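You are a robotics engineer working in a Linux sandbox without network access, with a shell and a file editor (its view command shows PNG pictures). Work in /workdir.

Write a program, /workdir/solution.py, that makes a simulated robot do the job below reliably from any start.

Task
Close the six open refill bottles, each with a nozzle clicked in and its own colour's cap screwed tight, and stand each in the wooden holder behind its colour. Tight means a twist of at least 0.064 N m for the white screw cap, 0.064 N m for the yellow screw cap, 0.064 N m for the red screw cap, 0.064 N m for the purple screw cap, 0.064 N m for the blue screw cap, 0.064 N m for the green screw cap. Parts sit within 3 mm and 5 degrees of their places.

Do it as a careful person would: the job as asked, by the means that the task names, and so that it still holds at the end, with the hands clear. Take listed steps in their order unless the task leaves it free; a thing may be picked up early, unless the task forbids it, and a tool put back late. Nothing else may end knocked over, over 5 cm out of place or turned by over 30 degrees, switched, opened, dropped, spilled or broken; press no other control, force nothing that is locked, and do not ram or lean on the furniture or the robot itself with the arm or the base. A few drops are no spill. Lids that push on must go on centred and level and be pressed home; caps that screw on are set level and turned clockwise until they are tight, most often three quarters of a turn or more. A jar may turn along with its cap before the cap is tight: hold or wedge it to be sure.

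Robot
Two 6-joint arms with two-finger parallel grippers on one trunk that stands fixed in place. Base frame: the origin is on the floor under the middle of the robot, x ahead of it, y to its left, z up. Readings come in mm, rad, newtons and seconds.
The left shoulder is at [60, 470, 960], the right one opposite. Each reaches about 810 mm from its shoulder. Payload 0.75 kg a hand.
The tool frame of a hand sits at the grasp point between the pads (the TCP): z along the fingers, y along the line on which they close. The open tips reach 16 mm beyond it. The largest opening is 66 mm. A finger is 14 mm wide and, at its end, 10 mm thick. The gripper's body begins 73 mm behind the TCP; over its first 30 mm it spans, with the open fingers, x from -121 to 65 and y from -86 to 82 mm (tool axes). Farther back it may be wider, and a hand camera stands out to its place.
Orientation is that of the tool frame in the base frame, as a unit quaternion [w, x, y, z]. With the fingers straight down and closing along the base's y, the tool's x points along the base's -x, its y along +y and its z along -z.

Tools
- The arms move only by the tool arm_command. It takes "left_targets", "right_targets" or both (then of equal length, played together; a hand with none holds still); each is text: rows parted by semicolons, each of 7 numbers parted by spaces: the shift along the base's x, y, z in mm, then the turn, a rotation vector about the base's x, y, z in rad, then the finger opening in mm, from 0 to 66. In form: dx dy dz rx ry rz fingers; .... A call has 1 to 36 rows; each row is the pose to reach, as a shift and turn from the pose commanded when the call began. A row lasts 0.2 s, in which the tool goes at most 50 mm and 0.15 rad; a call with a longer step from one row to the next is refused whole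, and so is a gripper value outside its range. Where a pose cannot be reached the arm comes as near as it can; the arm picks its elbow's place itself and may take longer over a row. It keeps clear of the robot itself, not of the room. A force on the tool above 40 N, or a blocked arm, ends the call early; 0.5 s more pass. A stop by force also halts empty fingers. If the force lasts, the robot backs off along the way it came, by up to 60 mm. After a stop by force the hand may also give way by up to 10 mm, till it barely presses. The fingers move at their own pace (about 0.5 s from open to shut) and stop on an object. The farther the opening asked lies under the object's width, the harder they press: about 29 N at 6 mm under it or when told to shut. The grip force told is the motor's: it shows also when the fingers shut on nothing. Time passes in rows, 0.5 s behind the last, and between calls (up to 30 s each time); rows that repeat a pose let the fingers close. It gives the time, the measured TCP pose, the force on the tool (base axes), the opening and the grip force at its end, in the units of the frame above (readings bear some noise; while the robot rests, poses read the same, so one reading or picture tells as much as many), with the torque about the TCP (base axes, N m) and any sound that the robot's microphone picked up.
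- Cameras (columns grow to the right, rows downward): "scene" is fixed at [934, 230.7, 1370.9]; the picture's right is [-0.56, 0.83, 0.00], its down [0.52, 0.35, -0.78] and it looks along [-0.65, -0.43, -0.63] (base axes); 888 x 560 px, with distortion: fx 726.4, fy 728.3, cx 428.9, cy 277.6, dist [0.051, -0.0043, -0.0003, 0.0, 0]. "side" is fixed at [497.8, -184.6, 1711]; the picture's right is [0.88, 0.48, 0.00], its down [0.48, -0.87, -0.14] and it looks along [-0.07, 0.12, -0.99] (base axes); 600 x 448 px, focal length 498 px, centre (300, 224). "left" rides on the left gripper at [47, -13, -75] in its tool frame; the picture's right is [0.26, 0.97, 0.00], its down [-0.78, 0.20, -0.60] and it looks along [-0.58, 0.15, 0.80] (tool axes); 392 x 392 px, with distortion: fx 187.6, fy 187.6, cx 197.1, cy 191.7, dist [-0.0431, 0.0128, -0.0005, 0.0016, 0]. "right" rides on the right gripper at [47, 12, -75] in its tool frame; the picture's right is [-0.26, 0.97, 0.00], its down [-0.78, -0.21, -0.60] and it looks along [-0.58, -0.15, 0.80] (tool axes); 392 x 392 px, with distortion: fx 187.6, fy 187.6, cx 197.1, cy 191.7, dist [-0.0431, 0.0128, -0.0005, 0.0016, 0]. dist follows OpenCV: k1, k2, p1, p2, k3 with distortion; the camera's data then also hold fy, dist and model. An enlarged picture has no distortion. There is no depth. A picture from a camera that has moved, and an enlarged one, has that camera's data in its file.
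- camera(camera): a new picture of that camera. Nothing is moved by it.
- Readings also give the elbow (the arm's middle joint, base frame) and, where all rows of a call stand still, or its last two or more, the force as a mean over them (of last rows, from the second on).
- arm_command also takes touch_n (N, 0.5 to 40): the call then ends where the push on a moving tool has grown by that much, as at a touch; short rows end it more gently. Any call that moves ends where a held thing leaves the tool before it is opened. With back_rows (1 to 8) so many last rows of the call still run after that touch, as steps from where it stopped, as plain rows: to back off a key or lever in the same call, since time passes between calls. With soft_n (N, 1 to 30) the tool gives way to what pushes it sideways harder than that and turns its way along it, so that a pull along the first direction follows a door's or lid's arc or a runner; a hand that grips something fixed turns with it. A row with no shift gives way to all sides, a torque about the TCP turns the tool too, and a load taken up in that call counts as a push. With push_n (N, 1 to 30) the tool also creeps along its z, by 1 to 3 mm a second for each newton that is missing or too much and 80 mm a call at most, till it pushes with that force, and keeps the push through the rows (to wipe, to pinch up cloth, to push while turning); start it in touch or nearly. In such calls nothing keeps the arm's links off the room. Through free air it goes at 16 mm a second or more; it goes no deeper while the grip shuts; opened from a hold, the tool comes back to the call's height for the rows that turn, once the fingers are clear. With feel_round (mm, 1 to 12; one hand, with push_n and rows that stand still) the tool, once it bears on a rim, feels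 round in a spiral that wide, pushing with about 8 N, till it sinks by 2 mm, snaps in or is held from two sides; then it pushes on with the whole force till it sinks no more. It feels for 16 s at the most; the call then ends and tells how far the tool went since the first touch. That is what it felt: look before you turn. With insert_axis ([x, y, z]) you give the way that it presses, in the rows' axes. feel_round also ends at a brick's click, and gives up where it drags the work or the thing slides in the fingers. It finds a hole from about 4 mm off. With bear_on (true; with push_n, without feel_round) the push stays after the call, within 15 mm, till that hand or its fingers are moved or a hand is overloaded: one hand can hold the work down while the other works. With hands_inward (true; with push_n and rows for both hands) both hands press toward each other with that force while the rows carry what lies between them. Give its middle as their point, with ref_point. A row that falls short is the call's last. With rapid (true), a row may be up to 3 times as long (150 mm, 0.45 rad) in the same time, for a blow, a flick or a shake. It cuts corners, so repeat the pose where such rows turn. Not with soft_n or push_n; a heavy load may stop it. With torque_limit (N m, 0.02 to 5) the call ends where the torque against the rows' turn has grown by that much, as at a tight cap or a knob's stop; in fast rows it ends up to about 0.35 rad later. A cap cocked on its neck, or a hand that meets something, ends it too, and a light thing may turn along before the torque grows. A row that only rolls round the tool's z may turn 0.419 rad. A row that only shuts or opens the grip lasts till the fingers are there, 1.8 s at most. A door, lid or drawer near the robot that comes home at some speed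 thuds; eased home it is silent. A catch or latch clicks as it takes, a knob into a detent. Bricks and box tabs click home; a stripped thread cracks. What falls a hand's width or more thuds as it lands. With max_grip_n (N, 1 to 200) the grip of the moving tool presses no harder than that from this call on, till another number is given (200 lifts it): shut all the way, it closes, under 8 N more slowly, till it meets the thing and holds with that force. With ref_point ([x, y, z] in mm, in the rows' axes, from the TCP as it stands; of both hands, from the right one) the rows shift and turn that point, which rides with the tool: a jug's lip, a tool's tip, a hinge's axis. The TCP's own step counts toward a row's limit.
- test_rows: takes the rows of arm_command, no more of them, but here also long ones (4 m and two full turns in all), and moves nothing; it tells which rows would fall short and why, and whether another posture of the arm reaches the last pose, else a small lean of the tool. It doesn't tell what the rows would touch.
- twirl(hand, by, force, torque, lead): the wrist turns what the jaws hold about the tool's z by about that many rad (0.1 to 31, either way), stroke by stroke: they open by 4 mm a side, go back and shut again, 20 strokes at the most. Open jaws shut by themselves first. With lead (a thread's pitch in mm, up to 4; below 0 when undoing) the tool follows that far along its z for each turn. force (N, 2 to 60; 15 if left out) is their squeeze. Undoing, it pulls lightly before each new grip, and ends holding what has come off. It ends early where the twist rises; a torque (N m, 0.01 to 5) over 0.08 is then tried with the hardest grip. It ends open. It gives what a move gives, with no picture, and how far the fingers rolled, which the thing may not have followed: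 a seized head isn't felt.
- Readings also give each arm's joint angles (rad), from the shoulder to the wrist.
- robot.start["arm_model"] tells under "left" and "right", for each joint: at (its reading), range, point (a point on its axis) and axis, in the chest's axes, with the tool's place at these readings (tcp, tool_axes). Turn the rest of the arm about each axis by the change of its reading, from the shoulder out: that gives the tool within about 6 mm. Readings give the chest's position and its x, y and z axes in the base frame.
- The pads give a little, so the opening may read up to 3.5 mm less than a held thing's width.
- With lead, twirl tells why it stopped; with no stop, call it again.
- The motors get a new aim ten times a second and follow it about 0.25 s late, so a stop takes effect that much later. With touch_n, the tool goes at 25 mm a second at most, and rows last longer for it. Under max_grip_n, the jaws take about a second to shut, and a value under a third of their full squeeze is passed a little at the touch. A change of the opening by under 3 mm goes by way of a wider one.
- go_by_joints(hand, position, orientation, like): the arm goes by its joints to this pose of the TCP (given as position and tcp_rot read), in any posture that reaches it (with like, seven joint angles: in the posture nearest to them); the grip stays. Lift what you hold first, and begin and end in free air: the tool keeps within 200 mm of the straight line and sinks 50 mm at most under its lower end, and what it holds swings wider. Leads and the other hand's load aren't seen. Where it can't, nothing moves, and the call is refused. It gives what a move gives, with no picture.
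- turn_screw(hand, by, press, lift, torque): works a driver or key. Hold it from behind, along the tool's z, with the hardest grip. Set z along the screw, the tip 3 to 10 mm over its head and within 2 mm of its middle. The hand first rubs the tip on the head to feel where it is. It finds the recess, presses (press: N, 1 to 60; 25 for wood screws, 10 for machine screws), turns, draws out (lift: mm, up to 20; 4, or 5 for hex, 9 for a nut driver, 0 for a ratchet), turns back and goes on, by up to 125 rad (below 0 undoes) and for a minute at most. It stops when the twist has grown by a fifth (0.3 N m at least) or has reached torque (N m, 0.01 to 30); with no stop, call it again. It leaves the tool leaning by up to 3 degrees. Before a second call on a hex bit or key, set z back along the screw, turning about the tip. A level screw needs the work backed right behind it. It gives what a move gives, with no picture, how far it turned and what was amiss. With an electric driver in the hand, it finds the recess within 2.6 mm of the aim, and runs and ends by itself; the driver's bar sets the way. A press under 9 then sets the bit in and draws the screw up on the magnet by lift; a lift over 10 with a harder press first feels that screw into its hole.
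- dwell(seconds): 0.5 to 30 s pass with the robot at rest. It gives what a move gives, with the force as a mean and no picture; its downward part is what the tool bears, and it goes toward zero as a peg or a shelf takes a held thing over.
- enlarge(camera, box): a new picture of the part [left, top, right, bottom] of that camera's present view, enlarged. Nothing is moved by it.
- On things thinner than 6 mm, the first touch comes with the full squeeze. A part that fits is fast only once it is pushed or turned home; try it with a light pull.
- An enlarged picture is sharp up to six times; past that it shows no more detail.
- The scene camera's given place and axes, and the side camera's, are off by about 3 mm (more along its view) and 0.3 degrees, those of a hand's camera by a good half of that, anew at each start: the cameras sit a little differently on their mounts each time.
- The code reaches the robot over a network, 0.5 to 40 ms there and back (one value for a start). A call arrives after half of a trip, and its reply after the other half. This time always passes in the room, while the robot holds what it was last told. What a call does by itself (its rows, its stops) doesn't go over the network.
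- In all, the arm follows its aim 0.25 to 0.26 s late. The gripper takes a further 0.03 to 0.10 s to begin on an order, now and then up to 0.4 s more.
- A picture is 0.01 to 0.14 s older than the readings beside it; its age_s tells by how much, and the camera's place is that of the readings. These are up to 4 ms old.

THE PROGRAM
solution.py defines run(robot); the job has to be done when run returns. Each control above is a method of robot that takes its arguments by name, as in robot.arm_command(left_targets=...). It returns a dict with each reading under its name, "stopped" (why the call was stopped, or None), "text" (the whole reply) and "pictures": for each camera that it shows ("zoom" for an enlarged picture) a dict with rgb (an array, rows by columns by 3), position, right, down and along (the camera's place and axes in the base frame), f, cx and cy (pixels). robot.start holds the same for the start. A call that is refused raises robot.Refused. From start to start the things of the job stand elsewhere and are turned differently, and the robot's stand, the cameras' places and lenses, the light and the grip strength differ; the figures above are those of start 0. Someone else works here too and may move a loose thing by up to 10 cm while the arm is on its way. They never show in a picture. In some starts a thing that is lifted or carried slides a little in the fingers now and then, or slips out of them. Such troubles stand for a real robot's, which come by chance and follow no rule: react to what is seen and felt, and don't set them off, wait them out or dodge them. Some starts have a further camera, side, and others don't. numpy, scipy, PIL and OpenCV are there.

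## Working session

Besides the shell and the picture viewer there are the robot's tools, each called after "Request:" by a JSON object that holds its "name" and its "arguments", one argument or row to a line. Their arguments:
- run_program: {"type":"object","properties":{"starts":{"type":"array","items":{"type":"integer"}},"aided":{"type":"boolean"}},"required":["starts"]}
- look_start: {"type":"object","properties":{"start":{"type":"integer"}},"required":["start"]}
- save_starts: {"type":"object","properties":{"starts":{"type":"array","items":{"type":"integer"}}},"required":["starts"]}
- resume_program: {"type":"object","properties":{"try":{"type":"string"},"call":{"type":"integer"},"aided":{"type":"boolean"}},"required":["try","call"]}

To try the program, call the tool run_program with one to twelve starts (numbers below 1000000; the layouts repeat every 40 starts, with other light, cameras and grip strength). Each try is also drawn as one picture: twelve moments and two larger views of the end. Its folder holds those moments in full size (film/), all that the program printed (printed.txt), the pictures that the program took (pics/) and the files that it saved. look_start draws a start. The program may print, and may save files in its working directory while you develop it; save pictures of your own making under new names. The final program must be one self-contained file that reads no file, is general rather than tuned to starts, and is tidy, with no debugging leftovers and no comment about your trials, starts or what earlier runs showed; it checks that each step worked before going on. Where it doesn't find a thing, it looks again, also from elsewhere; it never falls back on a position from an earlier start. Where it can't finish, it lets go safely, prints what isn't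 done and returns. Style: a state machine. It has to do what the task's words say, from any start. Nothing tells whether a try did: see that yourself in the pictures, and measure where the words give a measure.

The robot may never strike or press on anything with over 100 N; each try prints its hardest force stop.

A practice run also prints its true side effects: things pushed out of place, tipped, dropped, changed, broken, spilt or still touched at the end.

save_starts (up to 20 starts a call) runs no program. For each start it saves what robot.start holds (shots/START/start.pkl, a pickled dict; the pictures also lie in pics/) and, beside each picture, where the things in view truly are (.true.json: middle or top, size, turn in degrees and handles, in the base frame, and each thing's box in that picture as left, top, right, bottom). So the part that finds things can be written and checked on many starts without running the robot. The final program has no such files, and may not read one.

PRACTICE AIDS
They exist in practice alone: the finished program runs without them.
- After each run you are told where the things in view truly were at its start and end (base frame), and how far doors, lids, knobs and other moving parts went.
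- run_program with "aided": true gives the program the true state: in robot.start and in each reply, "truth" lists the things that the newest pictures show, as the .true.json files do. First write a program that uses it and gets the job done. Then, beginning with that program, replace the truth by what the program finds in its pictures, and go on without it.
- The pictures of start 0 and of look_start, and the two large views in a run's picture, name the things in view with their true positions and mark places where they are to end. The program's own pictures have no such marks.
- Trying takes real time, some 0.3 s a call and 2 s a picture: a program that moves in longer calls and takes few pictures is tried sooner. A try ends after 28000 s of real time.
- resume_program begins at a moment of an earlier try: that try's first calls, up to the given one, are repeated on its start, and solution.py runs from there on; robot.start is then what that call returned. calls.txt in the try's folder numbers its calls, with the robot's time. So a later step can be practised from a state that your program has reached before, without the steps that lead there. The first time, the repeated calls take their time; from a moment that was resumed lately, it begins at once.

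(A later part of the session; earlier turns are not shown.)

Request:
{"name": "run_program", "arguments": {
  "starts": [143,146,147,149,150,151,153,154,155,157,158,159],
  "aided": true
}}

```text
start 143: the program ran to its end; ended at 1487 s after 1230 calls; force stops 0; side effects: none; picture: runs/043_start143/film.png
truly, at the start (base frame, mm): wooden bottle holder middle [487.0, -96.0, 762.0], turned -90.0 degrees; white refill bottle middle [392.0, -160.0, 785.0], turned -88.0 degrees; yellow refill bottle middle [455.0, 86.0, 785.0], turned -101.0 degrees; red refill bottle middle [390.0, -352.0, 785.0], turned -97.0 degrees; purple refill bottle middle [410.0, 16.0, 785.0], turned -90.0 degrees; blue refill bottle middle [400.0, -237.0, 785.0], turned -118.0 degrees; green refill bottle middle [422.0, -57.0, 785.0], turned -84.0 degrees; dropper nozzle middle [445.0, -293.0, 770.0], turned -93.0 degrees; white screw cap middle [332.0, -52.0, 770.0], turned 96.0 degrees; dropper nozzle middle [444.0, -327.0, 770.0], turned -93.0 degrees; yellow screw cap middle [344.0, -234.0, 770.0], turned 127.0 degrees; dropper nozzle middle [442.0, -361.0, 770.0], turned -93.0 degrees; red screw cap middle [347.0, 92.0, 770.0], turned -59.0 degrees; dropper nozzle middle [479.0, -294.0, 770.0], turned -93.0 degrees; purple screw cap middle [305.0, -346.0, 770.0], turned -89.0 degrees; dropper nozzle middle [478.0, -328.0, 770.0], turned -93.0 degrees
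truly, at the end (base frame, mm): wooden bottle holder middle [488.0, -95.0, 762.0], turned -90.0 degrees; white refill bottle middle [494.0, -28.0, 791.0], turned 128.0 degrees; yellow refill bottle middle [495.0, 17.0, 791.0], turned -146.0 degrees; red refill bottle middle [495.0, -72.0, 791.0], turned -98.0 degrees; purple refill bottle middle [494.0, -117.0, 791.0], turned 173.0 degrees; blue refill bottle middle [495.0, -162.0, 791.0], turned -171.0 degrees; green refill bottle middle [495.0, -207.0, 791.0], turned 169.0 degrees; dropper nozzle middle [494.0, -117.0, 833.0], turned 158.0 degrees; white screw cap middle [494.0, -28.0, 832.0], turned -59.0 degrees; dropper nozzle middle [496.0, -72.0, 834.0], turned -82.0 degrees; yellow screw cap middle [495.0, 17.0, 832.0], turned 165.0 degrees; dropper nozzle middle [495.0, -162.0, 833.0], turned -159.0 degrees; red screw cap middle [495.0, -72.0, 832.0], turned 142.0 degrees; dropper nozzle middle [495.0, -207.0, 833.0], turned 180.0 degrees; purple screw cap middle [494.0, -117.0, 832.0], turned -46.0 degrees; dropper nozzle middle [495.0, 17.0, 833.0], turned 21.0 degrees

start 146: the program ran to its end; ended at 1589 s after 1214 calls; force stops 0; side effects: none; picture: runs/043_start146/film.png
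truly, at the start (base frame, mm): wooden bottle holder middle [542.0, -73.0, 762.0], turned -90.0 degrees; white refill bottle middle [481.0, -191.0, 785.0], turned -79.0 degrees; yellow refill bottle middle [454.0, 29.0, 785.0], turned -85.0 degrees; red refill bottle middle [445.0, -300.0, 785.0], turned -112.0 degrees; purple refill bottle middle [435.0, -58.0, 785.0], turned 122.0 degrees; blue refill bottle middle [453.0, -241.0, 785.0], turned -103.0 degrees; green refill bottle middle [433.0, -133.0, 785.0], turned -75.0 degrees; dropper nozzle middle [508.0, -267.0, 770.0], turned -96.0 degrees; white screw cap middle [383.0, -42.0, 770.0], turned -79.0 degrees; dropper nozzle middle [504.0, -301.0, 770.0], turned -96.0 degrees; yellow screw cap middle [375.0, -249.0, 770.0], turned -122.0 degrees; dropper nozzle middle [501.0, -335.0, 770.0], turned -96.0 degrees; red screw cap middle [388.0, 38.0, 770.0], turned -75.0 degrees; dropper nozzle middle [542.0, -270.0, 770.0], turned -96.0 degrees; purple screw cap middle [388.0, -335.0, 770.0], turned -117.0 degrees; dropper nozzle middle [538.0, -304.0, 770.0], turned -96.0 degrees
truly, at the end (base frame, mm): wooden bottle holder middle [542.0, -73.0, 762.0], turned -90.0 degrees; white refill bottle middle [548.0, 40.0, 791.0], turned -89.0 degrees; yellow refill bottle middle [549.0, -5.0, 791.0], turned 82.0 degrees; red refill bottle middle [549.0, -50.0, 791.0], turned -126.0 degrees; purple refill bottle middle [549.0, -95.0, 791.0], turned 75.0 degrees; blue refill bottle middle [549.0, -141.0, 791.0], turned -94.0 degrees; green refill bottle middle [433.0, -133.0, 785.0], turned -75.0 degrees; dropper nozzle middle [548.0, 39.0, 833.0], turned -119.0 degrees; white screw cap middle [548.0, 40.0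, 832.0], turned -124.0 degrees; dropper nozzle middle [503.0, -364.0, 756.0], turned -132.0 degrees; yellow screw cap middle [549.0, -5.0, 832.0], turned 129.0 degrees; dropper nozzle middle [549.0, -95.0, 834.0], turned -142.0 degrees; red screw cap middle [549.0, -50.0, 832.0], turned -150.0 degrees; dropper nozzle middle [549.0, -50.0, 833.0], turned -74.0 degrees; purple screw cap middle [549.0, -95.0, 832.0], turned -164.0 degrees; dropper nozzle middle [549.0, -5.0, 834.0], turned -121.0 degrees
130 Trouble: the nozzle does not show where it should be.
148 Trouble: the nozzle does not show where it should be.
183 Trouble: the nozzle does not show where it should be.
218 Trouble: the nozzle does not show where it should be.
349 Trouble: there is no way to carry the nozzle to its place.
376 Trouble: there is no way to carry the nozzle to its place.
410 Trouble: there is no way to carry the nozzle to its place.
523 Trouble: there is no way to carry the nozzle to its place.
592 Trouble: there is no way to carry the nozzle to its place.
704 Trouble: there is no way to carry the nozzle to its place.
744 Trouble: there is no way to carry the nozzle to its place.
856 Trouble: there is no way to carry the nozzle to its place.
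892 Trouble: there is no way to carry the nozzle to its place.
1009 Trouble: there is no way to carry the nozzle to its place.
1069 Trouble: there is no way to carry the nozzle to its place.
1206 Trouble: there is no way to carry the nozzle to its place.
1207 Trouble: there is no way to carry the nozzle to its place.
1207 Trouble: there is no way to carry the nozzle to its place.
1214 Not done: the green bottle has no nozzle clicked in.

start 147: the program ran to its end; ended at 813 s after 364 calls; force stops 0; side effects: none; picture: runs/043_start147/film.png
truly, at the start (base frame, mm): wooden bottle holder middle [426.0, 58.0, 762.0], turned -90.0 degrees; white refill bottle middle [351.0, -41.0, 785.0], turned -170.0 degrees; yellow refill bottle middle [359.0, 156.0, 785.0], turned -61.0 degrees; red refill bottle middle [357.0, -209.0, 785.0], turned -12.0 degrees; purple refill bottle middle [355.0, 89.0, 785.0], turned -83.0 degrees; blue refill bottle middle [350.0, -116.0, 785.0], turned -119.0 degrees; green refill bottle middle [355.0, 22.0, 785.0], turned -90.0 degrees; dropper nozzle middle [408.0, -151.0, 770.0], turned -88.0 degrees; white screw cap middle [278.0, 106.0, 770.0], turned 168.0 degrees; dropper nozzle middle [409.0, -185.0, 770.0], turned -88.0 degrees; yellow screw cap middle [273.0, -108.0, 770.0], turned -78.0 degrees; dropper nozzle middle [410.0, -219.0, 770.0], turned -88.0 degrees; red screw cap middle [370.0, 275.0, 770.0], turned -55.0 degrees; dropper nozzle middle [442.0, -150.0, 770.0], turned -88.0 degrees; purple screw cap middle [258.0, -178.0, 770.0], turned -72.0 degrees; dropper nozzle middle [443.0, -184.0, 770.0], turned -88.0 degrees
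truly, at the end (base frame, mm): wooden bottle holder middle [426.0, 58.0, 762.0], turned -90.0 degrees; white refill bottle middle [351.0, -41.0, 785.0], turned -170.0 degrees; yellow refill bottle middle [359.0, 156.0, 785.0], turned -61.0 degrees; red refill bottle middle [357.0, -209.0, 785.0], turned -12.0 degrees; purple refill bottle middle [355.0, 89.0, 785.0], turned -83.0 degrees; blue refill bottle middle [347.0, -117.0, 785.0], turned -123.0 degrees; green refill bottle middle [355.0, 22.0, 785.0], turned -90.0 degrees; dropper nozzle middle [347.0, -117.0, 827.0], turned -93.0 degrees; white screw cap middle [278.0, 106.0, 770.0], turned 168.0 degrees; dropper nozzle middle [408.0, -186.0, 770.0], turned -87.0 degrees; yellow screw cap middle [273.0, -108.0, 770.0], turned -78.0 degrees; dropper nozzle middle [410.0, -220.0, 770.0], turned -87.0 degrees; red screw cap middle [370.0, 275.0, 770.0], turned -55.0 degrees; dropper nozzle middle [440.0, -150.0, 770.0], turned -87.0 degrees; purple screw cap middle [258.0, -178.0, 770.0], turned -72.0 degrees; dropper nozzle middle [442.0, -184.0, 770.0], turned -87.0 degrees
79 Trouble: the nozzle in the blue bottle has not clicked in.
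98 Trouble: the blue bottle is no longer where it was.
225 Trouble: the nozzle cannot be set down there the way it is held.
364 The nozzle was not found.

start 149: the program ran to its end; ended at 1851 s after 1436 calls; force stops 0; side effects: none; picture: runs/043_start149/film.png
truly, at the start (base frame, mm): wooden bottle holder middle [471.0, -154.0, 762.0], turned -92.0 degrees; white refill bottle middle [399.0, -231.0, 785.0], turned -34.0 degrees; yellow refill bottle middle [379.0, -49.0, 785.0], turned -66.0 degrees; red refill bottle middle [399.0, -340.0, 785.0], turned -93.0 degrees; purple refill bottle middle [384.0, -102.0, 785.0], turned -77.0 degrees; blue refill bottle middle [373.0, -291.0, 785.0], turned -85.0 degrees; green refill bottle middle [376.0, -152.0, 785.0], turned -96.0 degrees; dropper nozzle middle [460.0, -338.0, 770.0], turned -95.0 degrees; white screw cap middle [314.0, -83.0, 770.0], turned -80.0 degrees; dropper nozzle middle [457.0, -371.0, 770.0], turned -95.0 degrees; yellow screw cap middle [321.0, -305.0, 770.0], turned 8.0 degrees; dropper nozzle middle [454.0, -405.0, 770.0], turned -95.0 degrees; red screw cap middle [344.0, 11.0, 770.0], turned -111.0 degrees; dropper nozzle middle [494.0, -340.0, 770.0], turned -95.0 degrees; purple screw cap middle [393.0, -401.0, 770.0], turned -104.0 degrees; dropper nozzle middle [491.0, -374.0, 770.0], turned -95.0 degrees
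truly, at the end (base frame, mm): wooden bottle holder middle [452.0, -98.0, 762.0], turned -91.0 degrees; white refill bottle middle [459.0, 15.0, 791.0], turned 164.0 degrees; yellow refill bottle middle [459.0, -30.0, 791.0], turned -134.0 degrees; red refill bottle middle [459.0, -75.0, 791.0], turned 172.0 degrees; purple refill bottle middle [459.0, -120.0, 791.0], turned -158.0 degrees; blue refill bottle middle [458.0, -166.0, 791.0], turned -10.0 degrees; green refill bottle middle [458.0, -211.0, 791.0], turned 74.0 degrees; dropper nozzle middle [459.0, 14.0, 834.0], turned 92.0 degrees; white screw cap middle [459.0, 15.0, 832.0], turned -156.0 degrees; dropper nozzle middle [458.0, -211.0, 834.0], turned -96.0 degrees; yellow screw cap middle [459.0, -30.0, 832.0], turned 121.0 degrees; dropper nozzle middle [458.0, -165.0, 833.0], turned -153.0 degrees; red screw cap middle [459.0, -75.0, 832.0], turned -1.0 degrees; dropper nozzle middle [459.0, -30.0, 833.0], turned 150.0 degrees; purple screw cap middle [459.0, -120.0, 832.0], turned 48.0 degrees; dropper nozzle middle [459.0, -75.0, 834.0], turned 158.0 degrees
95 Trouble: the nozzle slipped out of the fingers.
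255 Trouble: there is no way to carry the nozzle to its place.
289 Trouble: there is no way to carry the nozzle to its place.
397 Trouble: the holder is no longer where it was.
420 Trouble: there is no way to carry the nozzle to its place.
453 Trouble: there is no way to carry the nozzle to its place.
689 Trouble: the nozzle does not go in.

start 150: the program ran to its end; ended at 1326 s after 744 calls; force stops 3, the hardest at 45 N; side effects: none; picture: runs/043_start150/film.png
truly, at the start (base frame, mm): wooden bottle holder middle [577.0, 67.0, 762.0], turned -86.0 degrees; white refill bottle middle [471.0, -24.0, 785.0], turned 106.0 degrees; yellow refill bottle middle [511.0, 203.0, 785.0], turned -87.0 degrees; red refill bottle middle [491.0, -168.0, 785.0], turned -125.0 degrees; purple refill bottle middle [497.0, 114.0, 785.0], turned -85.0 degrees; blue refill bottle middle [493.0, -76.0, 785.0], turned -106.0 degrees; green refill bottle middle [503.0, 26.0, 785.0], turned -87.0 degrees; dropper nozzle middle [553.0, -124.0, 770.0], turned -90.0 degrees; white screw cap middle [500.0, 159.0, 770.0], turned -95.0 degrees; dropper nozzle middle [553.0, -158.0, 770.0], turned -90.0 degrees; yellow screw cap middle [440.0, -103.0, 770.0], turned 45.0 degrees; dropper nozzle middle [553.0, -192.0, 770.0], turned -90.0 degrees; red screw cap middle [415.0, 120.0, 770.0], turned 135.0 degrees; dropper nozzle middle [587.0, -124.0, 770.0], turned -90.0 degrees; purple screw cap middle [413.0, -191.0, 770.0], turned -82.0 degrees; dropper nozzle middle [587.0, -158.0, 770.0], turned -90.0 degrees
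truly, at the end (base frame, mm): wooden bottle holder middle [577.0, 67.0, 762.0], turned -86.0 degrees; white refill bottle middle [471.0, 15.0, 764.0], turned -173.0 degrees; yellow refill bottle middle [509.0, 206.0, 785.0], turned -86.0 degrees; red refill bottle middle [492.0, -168.0, 785.0], turned -126.0 degrees; purple refill bottle middle [497.0, 115.0, 785.0], turned -85.0 degrees; blue refill bottle middle [458.0, 236.0, 785.0], turned -8.0 degrees; green refill bottle middle [523.0, 70.0, 764.0], turned -11.0 degrees; dropper nozzle middle [509.0, 205.0, 827.0], turned -137.0 degrees; white screw cap middle [500.0, 159.0, 770.0], turned -95.0 degrees; dropper nozzle middle [492.0, -168.0, 827.0], turned -105.0 degrees; yellow screw cap middle [440.0, -103.0, 770.0], turned 45.0 degrees; dropper nozzle middle [457.0, 236.0, 827.0], turned 17.0 degrees; red screw cap middle [415.0, 120.0, 770.0], turned 135.0 degrees; dropper nozzle middle [466.0, 57.0, 764.0], turned -173.0 degrees; purple screw cap middle [413.0, -191.0, 770.0], turned -82.0 degrees; dropper nozzle middle [497.0, 115.0, 827.0], turned -109.0 degrees
416 Trouble: the left arm was stopped: stopped in row 2 (left hand): the force on the tool passed its limit at 45 N (the readings are from after the stop); the commanded pose is now the measured one.
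424 Trouble: the left arm was stopped: stopped in row 5 (left hand): the force on the tool passed its limit at 40 N (the readings are from after the stop); the commanded pose is now the measured one.
433 Trouble: the left arm was stopped: stopped in row 4 (left hand): the force on the tool passed its limit at 40 N (the readings are from after the stop); the commanded pose is now the measured one.
744 The blue cap was not found.

start 151: the program ran to its end; ended at 1736 s after 1449 calls; force stops 0; side effects: none; picture: runs/043_start151/film.png
truly, at the start (base frame, mm): wooden bottle holder middle [578.0, 45.0, 762.0], turned -86.0 degrees; white refill bottle middle [480.0, -76.0, 785.0], turned -172.0 degrees; yellow refill bottle middle [487.0, 141.0, 785.0], turned -88.0 degrees; red refill bottle middle [477.0, -232.0, 785.0], turned -90.0 degrees; purple refill bottle middle [483.0, 90.0, 785.0], turned -50.0 degrees; blue refill bottle middle [472.0, -155.0, 785.0], turned -108.0 degrees; green refill bottle middle [502.0, 4.0, 785.0], turned -95.0 degrees; dropper nozzle middle [552.0, -151.0, 770.0], turned -89.0 degrees; white screw cap middle [413.0, 43.0, 770.0], turned -132.0 degrees; dropper nozzle middle [553.0, -185.0, 770.0], turned -89.0 degrees; yellow screw cap middle [409.0, -127.0, 770.0], turned -96.0 degrees; dropper nozzle middle [553.0, -219.0, 770.0], turned -89.0 degrees; red screw cap middle [434.0, 182.0, 770.0], turned -34.0 degrees; dropper nozzle middle [586.0, -150.0, 770.0], turned -89.0 degrees; purple screw cap middle [430.0, -227.0, 770.0], turned -104.0 degrees; dropper nozzle middle [587.0, -184.0, 770.0], turned -89.0 degrees
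truly, at the end (base frame, mm): wooden bottle holder middle [579.0, 45.0, 762.0], turned -86.0 degrees; white refill bottle middle [578.0, 157.0, 791.0], turned 97.0 degrees; yellow refill bottle middle [581.0, 112.0, 791.0], turned -166.0 degrees; red refill bottle middle [584.0, 69.0, 791.0], turned -124.0 degrees; purple refill bottle middle [587.0, 22.0, 791.0], turned 121.0 degrees; blue refill bottle middle [590.0, -21.0, 791.0], turned 152.0 degrees; green refill bottle middle [593.0, -67.0, 791.0], turned 137.0 degrees; dropper nozzle middle [578.0, 157.0, 833.0], turned 168.0 degrees; white screw cap middle [578.0, 157.0, 832.0], turned 101.0 degrees; dropper nozzle middle [587.0, 23.0, 833.0], turned 33.0 degrees; yellow screw cap middle [581.0, 112.0, 832.0], turned 125.0 degrees; dropper nozzle middle [591.0, -21.0, 834.0], turned 173.0 degrees; red screw cap middle [584.0, 69.0, 832.0], turned -44.0 degrees; dropper nozzle middle [593.0, -66.0, 833.0], turned -169.0 degrees; purple screw cap middle [587.0, 22.0, 832.0], turned 152.0 degrees; dropper nozzle middle [581.0, 112.0, 833.0], turned 180.0 degrees

start 153: the program ran to its end; ended at 1579 s after 1350 calls; force stops 0; side effects: none; picture: runs/043_start153/film.png
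truly, at the start (base frame, mm): wooden bottle holder middle [531.0, -94.0, 762.0], turned -92.0 degrees; white refill bottle middle [442.0, -165.0, 785.0], turned -59.0 degrees; yellow refill bottle middle [445.0, 24.0, 785.0], turned -95.0 degrees; red refill bottle middle [425.0, -296.0, 785.0], turned -92.0 degrees; purple refill bottle middle [450.0, -54.0, 785.0], turned -85.0 degrees; blue refill bottle middle [445.0, -224.0, 785.0], turned -130.0 degrees; green refill bottle middle [456.0, -104.0, 785.0], turned -70.0 degrees; dropper nozzle middle [504.0, -278.0, 770.0], turned -92.0 degrees; white screw cap middle [375.0, -77.0, 770.0], turned -97.0 degrees; dropper nozzle middle [503.0, -312.0, 770.0], turned -92.0 degrees; yellow screw cap middle [369.0, -255.0, 770.0], turned -88.0 degrees; dropper nozzle middle [502.0, -346.0, 770.0], turned -92.0 degrees; red screw cap middle [379.0, 59.0, 770.0], turned -79.0 degrees; dropper nozzle middle [538.0, -279.0, 770.0], turned -92.0 degrees; purple screw cap middle [370.0, -342.0, 770.0], turned -65.0 degrees; dropper nozzle middle [537.0, -313.0, 770.0], turned -92.0 degrees
truly, at the end (base frame, mm): wooden bottle holder middle [530.0, -94.0, 762.0], turned -92.0 degrees; white refill bottle middle [542.0, 17.0, 791.0], turned 50.0 degrees; yellow refill bottle middle [540.0, -27.0, 791.0], turned -135.0 degrees; red refill bottle middle [537.0, -71.0, 791.0], turned -112.0 degrees; purple refill bottle middle [536.0, -116.0, 791.0], turned 161.0 degrees; blue refill bottle middle [533.0, -162.0, 791.0], turned -131.0 degrees; green refill bottle middle [532.0, -207.0, 791.0], turned 144.0 degrees; dropper nozzle middle [537.0, -71.0, 833.0], turned -125.0 degrees; white screw cap middle [542.0,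 17.0, 832.0], turned 10.0 degrees; dropper nozzle middle [536.0, -116.0, 833.0], turned 129.0 degrees; yellow screw cap middle [540.0, -27.0, 832.0], turned -116.0 degrees; dropper nozzle middle [541.0, 17.0, 833.0], turned -20.0 degrees; red screw cap middle [537.0, -71.0, 832.0], turned -147.0 degrees; dropper nozzle middle [540.0, -27.0, 833.0], turned -84.0 degrees; purple screw cap middle [536.0, -116.0, 832.0], turned 156.0 degrees; dropper nozzle middle [532.0, -207.0, 833.0], turned 98.0 degrees

start 154: the program ran to its end; ended at 1435 s after 1217 calls; force stops 0; side effects: none; picture: runs/043_start154/film.png
truly, at the start (base frame, mm): wooden bottle holder middle [524.0, -150.0, 762.0], turned -92.0 degrees; white refill bottle middle [436.0, -220.0, 785.0], turned -103.0 degrees; yellow refill bottle middle [415.0, -21.0, 785.0], turned -84.0 degrees; red refill bottle middle [427.0, -402.0, 785.0], turned -177.0 degrees; purple refill bottle middle [445.0, -107.0, 785.0], turned -73.0 degrees; blue refill bottle middle [446.0, -335.0, 785.0], turned -110.0 degrees; green refill bottle middle [434.0, -166.0, 785.0], turned -85.0 degrees; dropper nozzle middle [491.0, -349.0, 770.0], turned -87.0 degrees; white screw cap middle [383.0, -114.0, 770.0], turned -82.0 degrees; dropper nozzle middle [493.0, -383.0, 770.0], turned -87.0 degrees; yellow screw cap middle [354.0, -277.0, 770.0], turned -100.0 degrees; dropper nozzle middle [495.0, -417.0, 770.0], turned -87.0 degrees; red screw cap middle [360.0, -32.0, 770.0], turned 50.0 degrees; dropper nozzle middle [525.0, -347.0, 770.0], turned -87.0 degrees; purple screw cap middle [392.0, -347.0, 770.0], turned -73.0 degrees; dropper nozzle middle [527.0, -381.0, 770.0], turned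 -87.0 degrees
truly, at the end (base frame, mm): wooden bottle holder middle [524.0, -150.0, 762.0], turned -92.0 degrees; white refill bottle middle [534.0, -38.0, 791.0], turned 2.0 degrees; yellow refill bottle middle [533.0, -83.0, 791.0], turned -153.0 degrees; red refill bottle middle [531.0, -128.0, 791.0], turned 137.0 degrees; purple refill bottle middle [530.0, -172.0, 791.0], turned 167.0 degrees; blue refill bottle middle [528.0, -217.0, 791.0], turned -12.0 degrees; green refill bottle middle [526.0, -263.0, 791.0], turned 174.0 degrees; dropper nozzle middle [534.0, -38.0, 833.0], turned 45.0 degrees; white screw cap middle [534.0, -38.0, 832.0], turned 34.0 degrees; dropper nozzle middle [531.0, -129.0, 833.0], turned -129.0 degrees; yellow screw cap middle [533.0, -83.0, 832.0], turned 108.0 degrees; dropper nozzle middle [533.0, -83.0, 833.0], turned -141.0 degrees; red screw cap middle [531.0, -128.0, 832.0], turned -44.0 degrees; dropper nozzle middle [526.0, -263.0, 833.0], turned 51.0 degrees; purple screw cap middle [530.0, -172.0, 832.0], turned -145.0 degrees; dropper nozzle middle [530.0, -172.0, 833.0], turned 32.0 degrees

start 155: the program ran to its end; ended at 1815 s after 1413 calls; force stops 0; side effects: none; picture: runs/043_start155/film.png
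truly, at the start (base frame, mm): wooden bottle holder middle [426.0, -56.0, 762.0], turned -91.0 degrees; white refill bottle middle [356.0, -128.0, 785.0], turned -85.0 degrees; yellow refill bottle middle [351.0, 120.0, 785.0], turned -119.0 degrees; red refill bottle middle [359.0, -279.0, 785.0], turned -95.0 degrees; purple refill bottle middle [351.0, 48.0, 785.0], turned 116.0 degrees; blue refill bottle middle [327.0, -208.0, 785.0], turned -94.0 degrees; green refill bottle middle [350.0, -46.0, 785.0], turned -54.0 degrees; dropper nozzle middle [403.0, -224.0, 770.0], turned -90.0 degrees; white screw cap middle [257.0, -19.0, 770.0], turned -82.0 degrees; dropper nozzle middle [403.0, -258.0, 770.0], turned -90.0 degrees; yellow screw cap middle [271.0, -213.0, 770.0], turned -98.0 degrees; dropper nozzle middle [403.0, -292.0, 770.0], turned -90.0 degrees; red screw cap middle [414.0, 146.0, 770.0], turned -69.0 degrees; dropper nozzle middle [437.0, -224.0, 770.0], turned -90.0 degrees; purple screw cap middle [314.0, -277.0, 770.0], turned -78.0 degrees; dropper nozzle middle [437.0, -258.0, 770.0], turned -90.0 degrees
truly, at the end (base frame, mm): wooden bottle holder middle [425.0, -57.0, 762.0], turned -91.0 degrees; white refill bottle middle [433.0, 55.0, 791.0], turned 68.0 degrees; yellow refill bottle middle [432.0, 9.0, 791.0], turned -104.0 degrees; red refill bottle middle [432.0, -34.0, 791.0], turned -112.0 degrees; purple refill bottle middle [431.0, -80.0, 791.0], turned 43.0 degrees; blue refill bottle middle [430.0, -124.0, 791.0], turned -144.0 degrees; green refill bottle middle [428.0, -169.0, 791.0], turned -105.0 degrees; dropper nozzle middle [432.0, -34.0, 833.0], turned -94.0 degrees; white screw cap middle [433.0, 55.0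, 832.0], turned -39.0 degrees; dropper nozzle middle [429.0, -169.0, 833.0], turned -166.0 degrees; yellow screw cap middle [432.0, 9.0, 832.0], turned 48.0 degrees; dropper nozzle middle [430.0, -124.0, 833.0], turned -141.0 degrees; red screw cap middle [432.0, -34.0, 832.0], turned -26.0 degrees; dropper nozzle middle [433.0, 55.0, 833.0], turned 51.0 degrees; purple screw cap middle [431.0, -80.0, 832.0], turned 149.0 degrees; dropper nozzle middle [431.0, -80.0, 833.0], turned 157.0 degrees
471 Trouble: the yellow cap does not show where it should be.

start 157: the program ran to its end; ended at 1493 s after 1255 calls; force stops 0; side effects: none; picture: runs/043_start157/film.png
truly, at the start (base frame, mm): wooden bottle holder middle [424.0, -29.0, 762.0], turned -87.0 degrees; white refill bottle middle [354.0, -130.0, 785.0], turned -98.0 degrees; yellow refill bottle middle [359.0, 79.0, 785.0], turned -85.0 degrees; red refill bottle middle [329.0, -286.0, 785.0], turned 146.0 degrees; purple refill bottle middle [345.0, -13.0, 785.0], turned -76.0 degrees; blue refill bottle middle [348.0, -189.0, 785.0], turned -112.0 degrees; green refill bottle middle [337.0, -80.0, 785.0], turned -78.0 degrees; dropper nozzle middle [410.0, -234.0, 770.0], turned -89.0 degrees; white screw cap middle [296.0, -22.0, 770.0], turned -94.0 degrees; dropper nozzle middle [410.0, -268.0, 770.0], turned -89.0 degrees; yellow screw cap middle [259.0, -198.0, 770.0], turned -66.0 degrees; dropper nozzle middle [411.0, -302.0, 770.0], turned -89.0 degrees; red screw cap middle [287.0, 92.0, 770.0], turned -34.0 degrees; dropper nozzle middle [444.0, -233.0, 770.0], turned -89.0 degrees; purple screw cap middle [280.0, -267.0, 770.0], turned -77.0 degrees; dropper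 nozzle middle [444.0, -267.0, 770.0], turned -89.0 degrees
truly, at the end (base frame, mm): wooden bottle holder middle [425.0, -28.0, 762.0], turned -87.0 degrees; white refill bottle middle [425.0, 85.0, 791.0], turned 150.0 degrees; yellow refill bottle middle [428.0, 39.0, 791.0], turned -168.0 degrees; red refill bottle middle [430.0, -5.0, 791.0], turned 39.0 degrees; purple refill bottle middle [433.0, -50.0, 791.0], turned -154.0 degrees; blue refill bottle middle [435.0, -95.0, 791.0], turned 171.0 degrees; green refill bottle middle [438.0, -140.0, 791.0], turned 153.0 degrees; dropper nozzle middle [428.0, 39.0, 833.0], turned 165.0 degrees; white screw cap middle [425.0, 85.0, 832.0], turned -2.0 degrees; dropper nozzle middle [431.0, -5.0, 834.0], turned 163.0 degrees; yellow screw cap middle [428.0, 39.0, 832.0], turned 115.0 degrees; dropper nozzle middle [433.0, -50.0, 833.0], turned -180.0 degrees; red screw cap middle [430.0, -5.0, 832.0], turned -128.0 degrees; dropper nozzle middle [425.0, 85.0, 833.0], turned 144.0 degrees; purple screw cap middle [433.0, -50.0, 832.0], turned -59.0 degrees; dropper nozzle middle [435.0, -95.0, 834.0], turned 179.0 degrees

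start 158: the program ran to its end; ended at 1600 s after 1348 calls; force stops 0; side effects: none; picture: runs/043_start158/film.png
truly, at the start (base frame, mm): wooden bottle holder middle [517.0, -73.0, 762.0], turned -89.0 degrees; white refill bottle middle [442.0, -188.0, 785.0], turned -97.0 degrees; yellow refill bottle middle [413.0, 57.0, 785.0], turned 128.0 degrees; red refill bottle middle [438.0, -331.0, 785.0], turned -82.0 degrees; purple refill bottle middle [447.0, -10.0, 785.0], turned -77.0 degrees; blue refill bottle middle [450.0, -247.0, 785.0], turned -90.0 degrees; green refill bottle middle [430.0, -109.0, 785.0], turned 156.0 degrees; dropper nozzle middle [495.0, -296.0, 770.0], turned -82.0 degrees; white screw cap middle [359.0, -51.0, 770.0], turned -90.0 degrees; dropper nozzle middle [500.0, -330.0, 770.0], turned -82.0 degrees; yellow screw cap middle [402.0, -259.0, 770.0], turned 162.0 degrees; dropper nozzle middle [504.0, -364.0, 770.0], turned -82.0 degrees; red screw cap middle [421.0, -59.0, 770.0], turned -82.0 degrees; dropper nozzle middle [529.0, -292.0, 770.0], turned -82.0 degrees; purple screw cap middle [364.0, -351.0, 770.0], turned -85.0 degrees; dropper nozzle middle [534.0, -325.0, 770.0], turned -82.0 degrees
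truly, at the end (base frame, mm): wooden bottle holder middle [517.0, -74.0, 762.0], turned -89.0 degrees; white refill bottle middle [521.0, 39.0, 791.0], turned -155.0 degrees; yellow refill bottle middle [522.0, -7.0, 791.0], turned -55.0 degrees; red refill bottle middle [522.0, -51.0, 791.0], turned 131.0 degrees; purple refill bottle middle [523.0, -97.0, 791.0], turned -157.0 degrees; blue refill bottle middle [524.0, -142.0, 791.0], turned 126.0 degrees; green refill bottle middle [525.0, -186.0, 791.0], turned 65.0 degrees; dropper nozzle middle [524.0, -142.0, 833.0], turned 121.0 degrees; white screw cap middle [521.0, 39.0, 832.0], turned -75.0 degrees; dropper nozzle middle [523.0, -97.0, 834.0], turned 137.0 degrees; yellow screw cap middle [522.0, -7.0, 832.0], turned 27.0 degrees; dropper nozzle middle [521.0, 39.0, 833.0], turned -149.0 degrees; red screw cap middle [522.0, -51.0, 832.0], turned 95.0 degrees; dropper nozzle middle [522.0, -51.0, 834.0], turned 145.0 degrees; purple screw cap middle [523.0, -97.0, 832.0], turned 147.0 degrees; dropper nozzle middle [522.0, -7.0, 833.0], turned 23.0 degrees

start 159: the program ran to its end; ended at 1522 s after 1232 calls; force stops 0; side effects: none; picture: runs/043_start159/film.png
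truly, at the start (base frame, mm): wooden bottle holder middle [428.0, -91.0, 762.0], turned -87.0 degrees; white refill bottle middle [341.0, -160.0, 785.0], turned -90.0 degrees; yellow refill bottle middle [345.0, 23.0, 785.0], turned -125.0 degrees; red refill bottle middle [350.0, -277.0, 785.0], turned -117.0 degrees; purple refill bottle middle [353.0, -61.0, 785.0], turned -69.0 degrees; blue refill bottle middle [361.0, -218.0, 785.0], turned 94.0 degrees; green refill bottle middle [354.0, -110.0, 785.0], turned -81.0 degrees; dropper nozzle middle [407.0, -293.0, 770.0], turned -97.0 degrees; white screw cap middle [279.0, -66.0, 770.0], turned -21.0 degrees; dropper nozzle middle [403.0, -327.0, 770.0], turned -97.0 degrees; yellow screw cap middle [283.0, -244.0, 770.0], turned -54.0 degrees; dropper nozzle middle [399.0, -361.0, 770.0], turned -97.0 degrees; red screw cap middle [355.0, 85.0, 770.0], turned -125.0 degrees; dropper nozzle middle [441.0, -297.0, 770.0], turned -97.0 degrees; purple screw cap middle [343.0, -357.0, 770.0], turned -67.0 degrees; dropper nozzle middle [437.0, -331.0, 770.0], turned -97.0 degrees
truly, at the end (base frame, mm): wooden bottle holder middle [429.0, -91.0, 762.0], turned -87.0 degrees; white refill bottle middle [429.0, 23.0, 791.0], turned 123.0 degrees; yellow refill bottle middle [432.0, -22.0, 791.0], turned -138.0 degrees; red refill bottle middle [435.0, -67.0, 791.0], turned -8.0 degrees; purple refill bottle middle [437.0, -113.0, 791.0], turned 35.0 degrees; blue refill bottle middle [439.0, -157.0, 791.0], turned 29.0 degrees; green refill bottle middle [441.0, -202.0, 791.0], turned -38.0 degrees; dropper nozzle middle [434.0, -67.0, 834.0], turned 12.0 degrees; white screw cap middle [429.0, 23.0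, 832.0], turned 131.0 degrees; dropper nozzle middle [437.0, -112.0, 834.0], turned -28.0 degrees; yellow screw cap middle [432.0, -22.0, 832.0], turned -55.0 degrees; dropper nozzle middle [432.0, -22.0, 834.0], turned 174.0 degrees; red screw cap middle [435.0, -67.0, 832.0], turned 56.0 degrees; dropper nozzle middle [441.0, -202.0, 833.0], turned -69.0 degrees; purple screw cap middle [437.0, -113.0, 832.0], turned 86.0 degrees; dropper nozzle middle [439.0, -157.0, 834.0], turned -153.0 degrees
```

```bash
cd /workdir; cd dev; cat seg.py; python3 seg.py 043_147 34 130 | cut -c1-210
```

```text
import sys,re,glob
d=glob.glob('/workdir/runs/%03d_start%s'%(int(sys.argv[1].split('_')[0]),sys.argv[1].split('_')[1]))[0]
a,b=int(sys.argv[2]),int(sys.argv[3]); n=0; skip=sys.argv[4].split(',') if len(sys.argv)>4 else []
for l in open(d+'/trace.txt'):
    m=re.match(r'\s*(?:==|pic|settle|grip|sink|bear|!) (\d+)',l)
    if m: n=int(m[1])
    if a<=n<=b and l.split()[0] not in skip: print(l.rstrip()[:180])
    pic 35 right f468 H71 gB77 bB91 pB73 wB85 yC82 gC54~ N0~ N77
    pic 37 right f188 H66~ rB85 gB90~ bB78 pB68 wB68~ yC85 gC81 bC87 pC75 wC66 N100 N100
    pic 39 right f471 rB88 bB92 wB78~ yC91 gC84~ pC76 N90 N90
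    pic 39 right f471 rB87 bB93 wB83~ yC91 gC81~ pC79 N90 N90 N88 N92 N91 N95
    pic 41 right f188 H70 rB87 yB63 gB64 bB77 pB66 wB76 rC81 yC93 gC72 bC65 pC70 wC63 N71 N83 N61 N73 N88~ N87~
    pic 43 right f490 H74 yB79 gB77 bB82 pB74 wB82 rC91~ yC75~ gC72 bC86 wC62
  world H:[2.1 1.1 0.1]t0/0w5 rB:[2.7 1.6 0.1]t0/0w4 yB:[1.9 1.0 -0.0]t0/0w6 gB:[2.6 0.8 0.0]t0/0w7 bB:[3.2 0.8 0.0]t0/0w5 pB:[1.6 0.9 -0.0]t0/0w6 wB:[2.5 0.9 0.0]t0/0w6 rC:[1.3 1.
  arm left [  2.82  -2.41   5.98 -37.54  38.72  23.82] [ 8.25  1.43 -0.15] mount [ 1.01 -0.24 -0.14]
  arm right [-18.72  -2.17   8.13  75.03  18.06  -3.54] [ 1.89 -4.24 -1.64] mount [ 3.17 -1.08  0.57]
== 43 plan_nozzle ('blue', 'nozzle') t=98 real=299 cpu=53
== 43 take ('blue', 'nozzle') t=98 real=313 cpu=57
  take nozzle right at [ 405. -152.  755.] tilt 0 q [ 0.77  0.66  1.56 -0.07  0.91  2.01] cost 3.5
    pic 45 right f188 rB100~ bB83 yC86 pC79 N72 N69 N85 N79~ N90 N87
    pic 47 right f692 N81 N88
   peer N:[3.4 1.2 -0.3]t0/0
   settle 48 [-0.86  0.02  0.8 ] [ 0.01 -0.27 -0.03] fz 1.3
    pic 49 right f582 N82 N95 N97~
   peer N:[3.4 1.2 -0.3]t0/0
   settle 49 [-0.65  0.04  0.69] [ 0.01 -0.27 -0.04] fz 1.3
   grip 50 0 w 10.9 27.5
   bear 51 F 0 off [-0.59 -0.65 -0.15] lean 0.2 f [-1.2 -0.8  0.5] mz 0.03 w 10.9 q5 2.01
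== 52 deliver ('blue', 'nozzle') t=116 real=337 cpu=58
  put nozzle to blue bottle [ 347. -117.  812.]
    pic 54 right f419 rB90~ bB80~ N78 N66~ N66~ N83
    pic 56 right f188 rB81 bB89 wB78 yC83 gC88~ pC84 N87 N69~
   settle 59 [0.48 0.72 0.36] [ 0.01 -0.22  0.21] fz -1.8
    pic 60 right f415 rB81~ bB86 yC73~ pC58~ N91~ N62~
    pic 60 right f415 rB83~ bB86 yC73~ pC64~ N91~ N32
   peer N:[2.6 1.1 0.1]t1/0 bB:[3.2 0.8 0.0]t0/0 local [ 3.66  0.07 26.79] [-0.57  0.24]
   settle 62 [-0.    1.07 -0.38] [ 0.02 -0.17 -0.03] fz -0.7
    pic 63 right f410 rB78~ bB87 yC70~ pC62~ N83~ N64~
    pic 63 right f410 rB78~ bB87 yC72~ pC62~ N83~ N66~
   peer N:[3.1 0.7 0.2]t1/0 bB:[3.2 0.8 0.0]t0/0 local [ 3.78  0.11 26.73] [-0.59  0.18]
   settle 66 [ 0.68  0.15 -0.14] [-0.01 -0.   -0.16] fz -2.4
   sink 67 6.9 False [1.95 1.89 8.1 ] f [-1.3 -1.   5.1]
   bear 68 F 5 off [2.37 2.47 8.22] lean 0.6 f [-0.2  1.2  8.5] mz 0.01 w 10.9 q5 2.15
   bear 69 F 8 off [1.47 1.57 8.15] lean 0.6 f [1.2 1.6 7.2] mz 0.03 w 10.9 q5 2.15
   bear 70 F 11 off [0.74 0.74 8.26] lean 0.8 f [ 1.8  2.4 10.4] mz -0.03 w 10.9 q5 2.15
   bear 71 F 14 off [-0.13 -0.16  8.64] lean 0.5 f [3.2 3.5 9.3] mz -0.01 w 10.9 q5 2.15
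   bear 72 F 17 off [-0.6  -0.38  8.47] lean 0.4 f [ 2.3  2.6 14.4] mz 0.0 w 10.9 q5 2.15
   bear 73 F 20 off [-0.93 -1.36  8.19] lean 0.1 f [ 1.9  0.9 15.3] mz 0.0 w 10.9 q5 2.15
   bear 74 F 23 off [-0.81 -2.3   6.45] lean 0.3 f [ 1.5  0.5 19.5] mz -0.07 w 10.9 q5 2.15
   bear 75 F 0 off [-2.29 -4.38  2.7 ] lean 1.2 f [-0.8 -1.3  5.1] mz -0.03 w 10.9 q5 2.15
   bear 76 F 0 off [-2.17 -4.06  2.81] lean 1.2 f [-1.3 -3.2  3.8] mz 0.02 w 10.9 q5 2.15
   grip 77 30.0 w 29.6 0.0
    pic 79 right f609 rB85~ bB86 N55
   peer N:[3.0 0.2 -0.2]t4/1 local [ 0.09 -0.03 65.95] [ 0.54 -0.36]
PRINT Trouble: the nozzle in the blue bottle has not clicked in.
== 79 recover ('blue', 'nozzle') t=139 real=382 cpu=63
== 80 plan_nozzle ('blue', 'nozzle') t=141 real=383 cpu=63
== 80 take ('blue', 'nozzle') t=141 real=384 cpu=64
  take nozzle right at [ 345. -120.  816.] tilt 8 q [ 0.88  0.45  1.69  0.06  0.89 -0.89] cost 0.1
    pic 82 right f188 H63~ yB87 gB66 bB85 pB67 wB74 rC87~ yC95 pC92~ N82 N64 N81 N80
    pic 84 right f624 bB86 wB82~ N70
   peer N:[2.8 0.6 0.6]t4/2 local [ 0.02 -0.07 65.09] [ 1.07 -1.94]
   settle 85 [-0.78 -0.65 -0.14] [-0.5   0.18 -0.12] fz 1.0
    pic 86 right f541 bB83 wB70 N89
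   peer N:[2.8 0.6 0.6]t4/3 local [-0.    0.01 65.17] [ 1.27 -2.39]
   settle 90 [-0.18  0.16  0.22] [-0.01  0.04 -0.07] fz -1.2
   grip 91 0 w 10.5 27.8
== 92 deliver ('blue', 'nozzle') t=157 real=403 cpu=67
  put nozzle to blue bottle [ 345. -120.  812.]
    pic 94 right f414 H64~ gB76 bB0 pB57~ wB70~ yC73 gC47~ N76
    pic 96 right f188 H70~ yB79 gB73 bB17 pB75 wB62~ rC87~ yC92 gC60~ pC84~ N82 N71 N76 N82
    pic 96 right f188 H70~ yB79 gB74 bB41 pB72 wB62~ rC87~ yC92 gC60~ pC84~ N82 N71 N76 N84
    pic 98 right f185 H77~ yB82 gB71 bB14 pB77 wB71~ rC76~ yC92 gC70~ pC73~ N87 N71 N78 N83
    pic 98 right f185 H77~ yB82 gB69 bB14 pB75 wB71~ rC76~ yC94 gC70~ pC76~ N87 N71 N78 N83
PRINT Trouble: the blue bottle is no longer where it was.
== 98 recover ('blue', 'nozzle') t=164 real=438 cpu=73
== 98 search ('blue', 'nozzle') t=164 real=438 cpu=73
    pic 100 scene f2292
    pic 102 right f470 H55~ rB87 bB0~ yC87 gC59~ pC84 N62 N83 N88~
    pic 102 right f470 H57~ rB87 bB0~ yC86 gC59~ pC84 N34 N83 N88~
    pic 104 right f470 rB13 gB77 bB0~ wB77 pC70 N82 N76 N0 N75 N47 N67
    pic 106 right f458 bB0~ wB81~ yC1 gC75 pC73 N93 N51~ N95~
    pic 106 right f458 bB0~ wB81~ yC1 gC75 pC72 N93 N22 N95~
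    pic 108 scene f2343
    pic 110 scene f2320
    pic 112 scene f2105 bC57~ wC45
    pic 114 scene f2085 bC60~ wC52
    pic 116 scene f2572
    pic 118 scene f2355
    pic 120 scene f2546
    pic 122 scene f2119
    pic 124 scene f2583
    pic 126 scene f1880 bC70~ wC61
    pic 128 scene f1857 bC69~ wC61
    pic 130 scene f2371
```

```bash
cd /workdir/dev; grep -n "^==\|PRINT\|  take\|  put" ../runs/043_start150/trace.txt | sed -n 1,200p | cut -c1-170 | tail -60
```

```text
2:== 0 find_holder None t=0 real=0 cpu=1
4:== 3 survey None t=4 real=11 cpu=5
29:== 40 plan_nozzle ('blue', 'nozzle') t=79 real=208 cpu=41
30:== 40 take ('blue', 'nozzle') t=79 real=221 cpu=44
31:  take nozzle right at [ 550. -192.  755.] tilt 8 q [0.5  0.85 1.19 0.05 0.95 2.72] cost 3.5
41:== 59 deliver ('blue', 'nozzle') t=105 real=257 cpu=46
42:  put nozzle to blue bottle [490. -76. 812.]
69:== 87 plan_nozzle ('green', 'nozzle') t=127 real=328 cpu=55
70:== 87 take ('green', 'nozzle') t=127 real=335 cpu=57
71:  take nozzle right at [ 584. -192.  755.] tilt 24 q [ 0.54  0.79  1.36 -0.24  0.59 -2.7 ] cost 4.1
81:== 99 deliver ('green', 'nozzle') t=150 real=364 cpu=59
82:  put nozzle to green bottle [501.  27. 812.]
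108:== 125 plan_nozzle ('purple', 'nozzle') t=183 real=438 cpu=67
109:== 125 take ('purple', 'nozzle') t=183 real=445 cpu=69
110:  take nozzle right at [ 585. -158.  755.] tilt 40 q [0.36 0.87 1.31 0.89 0.67 1.56] cost 4.4
120:== 137 deliver ('purple', 'nozzle') t=198 real=472 cpu=72
121:  put nozzle to purple bottle [494. 115. 812.]
148:== 166 plan_nozzle ('red', 'nozzle') t=225 real=545 cpu=81
149:== 166 take ('red', 'nozzle') t=225 real=548 cpu=82
150:  take nozzle right at [ 551. -158.  755.] tilt 8 q [0.53 0.93 1.02 0.1  1.07 2.32] cost 3.6
161:== 181 deliver ('red', 'nozzle') t=243 real=581 cpu=85
162:  put nozzle to red bottle [ 489. -168.  812.]
190:== 212 plan_nozzle ('yellow', 'nozzle') t=265 real=639 cpu=91
191:== 212 take ('yellow', 'nozzle') t=265 real=648 cpu=95
192:  take nozzle right at [ 552. -124.  755.] tilt 32 q [0.43 0.98 1.03 0.62 1.01 1.55] cost 5.1
202:== 226 deliver ('yellow', 'nozzle') t=282 real=674 cpu=96
203:  put nozzle to None [452.  84. 750.]
219:== 245 plan_nozzle ('yellow', 'nozzle') t=309 real=726 cpu=101
220:== 245 take ('yellow', 'nozzle') t=309 real=727 cpu=102
221:  take nozzle left at [455.  88. 750.] tilt 8 q [-0.8   0.84  1.21  0.1   1.    2.29] cost 0.3
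231:== 261 deliver ('yellow', 'nozzle') t=335 real=765 cpu=105
232:  put nozzle to yellow bottle [508. 204. 812.]
259:== 288 plan_nozzle ('white', 'nozzle') t=358 real=829 cpu=112
260:== 288 take ('white', 'nozzle') t=358 real=830 cpu=113
261:  take nozzle right at [ 586. -124.  755.] tilt 16 q [0.52 1.07 0.76 0.21 1.1  2.28] cost 4.0
273:== 301 deliver ('white', 'nozzle') t=380 real=863 cpu=115
274:  put nozzle to white bottle [469. -24. 812.]
305:== 331 plan_cap ('blue', 'cap') t=420 real=980 cpu=130
306:== 331 take ('blue', 'cap') t=420 real=999 cpu=136
307:  take blue cap right at [418.  51. 750.] tilt 16 q [ 1.03  1.09  0.76 -0.19  1.05 -2.52] cost 0.6
317:== 344 deliver ('blue', 'cap') t=438 real=1023 cpu=138
318:  put blue cap to blue bottle [489. -75. 812.]
345:== 381 plan_screwing ('blue', 'screw') t=480 real=1113 cpu=146
346:== 381 take ('blue', 'screw') t=480 real=1115 cpu=148
347:  take blue cap left at [489. -73. 813.] tilt 32 q [-0.86  1.04  0.73 -0.15  0.83 -2.89] cost 1.7
357:== 402 deliver ('blue', 'screw') t=508 real=1146 cpu=150
358:  put blue cap to None [452. 238. 750.]
373:PRINT Trouble: the left arm was stopped: stopped in row 2 (left hand): the force on the tool passed its limit at 45 N (the readings are from after the stop); the comm
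374:== 416 recover ('blue', 'screw') t=530 real=1195 cpu=156
376:== 417 deliver ('blue', 'screw') t=531 real=1196 cpu=156
377:  put blue cap to None [452. 238. 750.]
390:PRINT Trouble: the left arm was stopped: stopped in row 5 (left hand): the force on the tool passed its limit at 40 N (the readings are from after the stop); the comm
391:== 424 recover ('blue', 'screw') t=541 real=1225 cpu=161
393:== 425 deliver ('blue', 'screw') t=542 real=1227 cpu=161
394:  put blue cap to None [452. 238. 750.]
408:PRINT Trouble: the left arm was stopped: stopped in row 4 (left hand): the force on the tool passed its limit at 40 N (the readings are from after the stop); the comm
409:== 433 recover ('blue', 'screw') t=552 real=1261 cpu=166
411:== 434 put_aside ('blue', 'screw') t=553 real=1263 cpu=166
427:== 444 search ('blue', 'screw') t=562 real=1276 cpu=167
745:PRINT The blue cap was not found.
```

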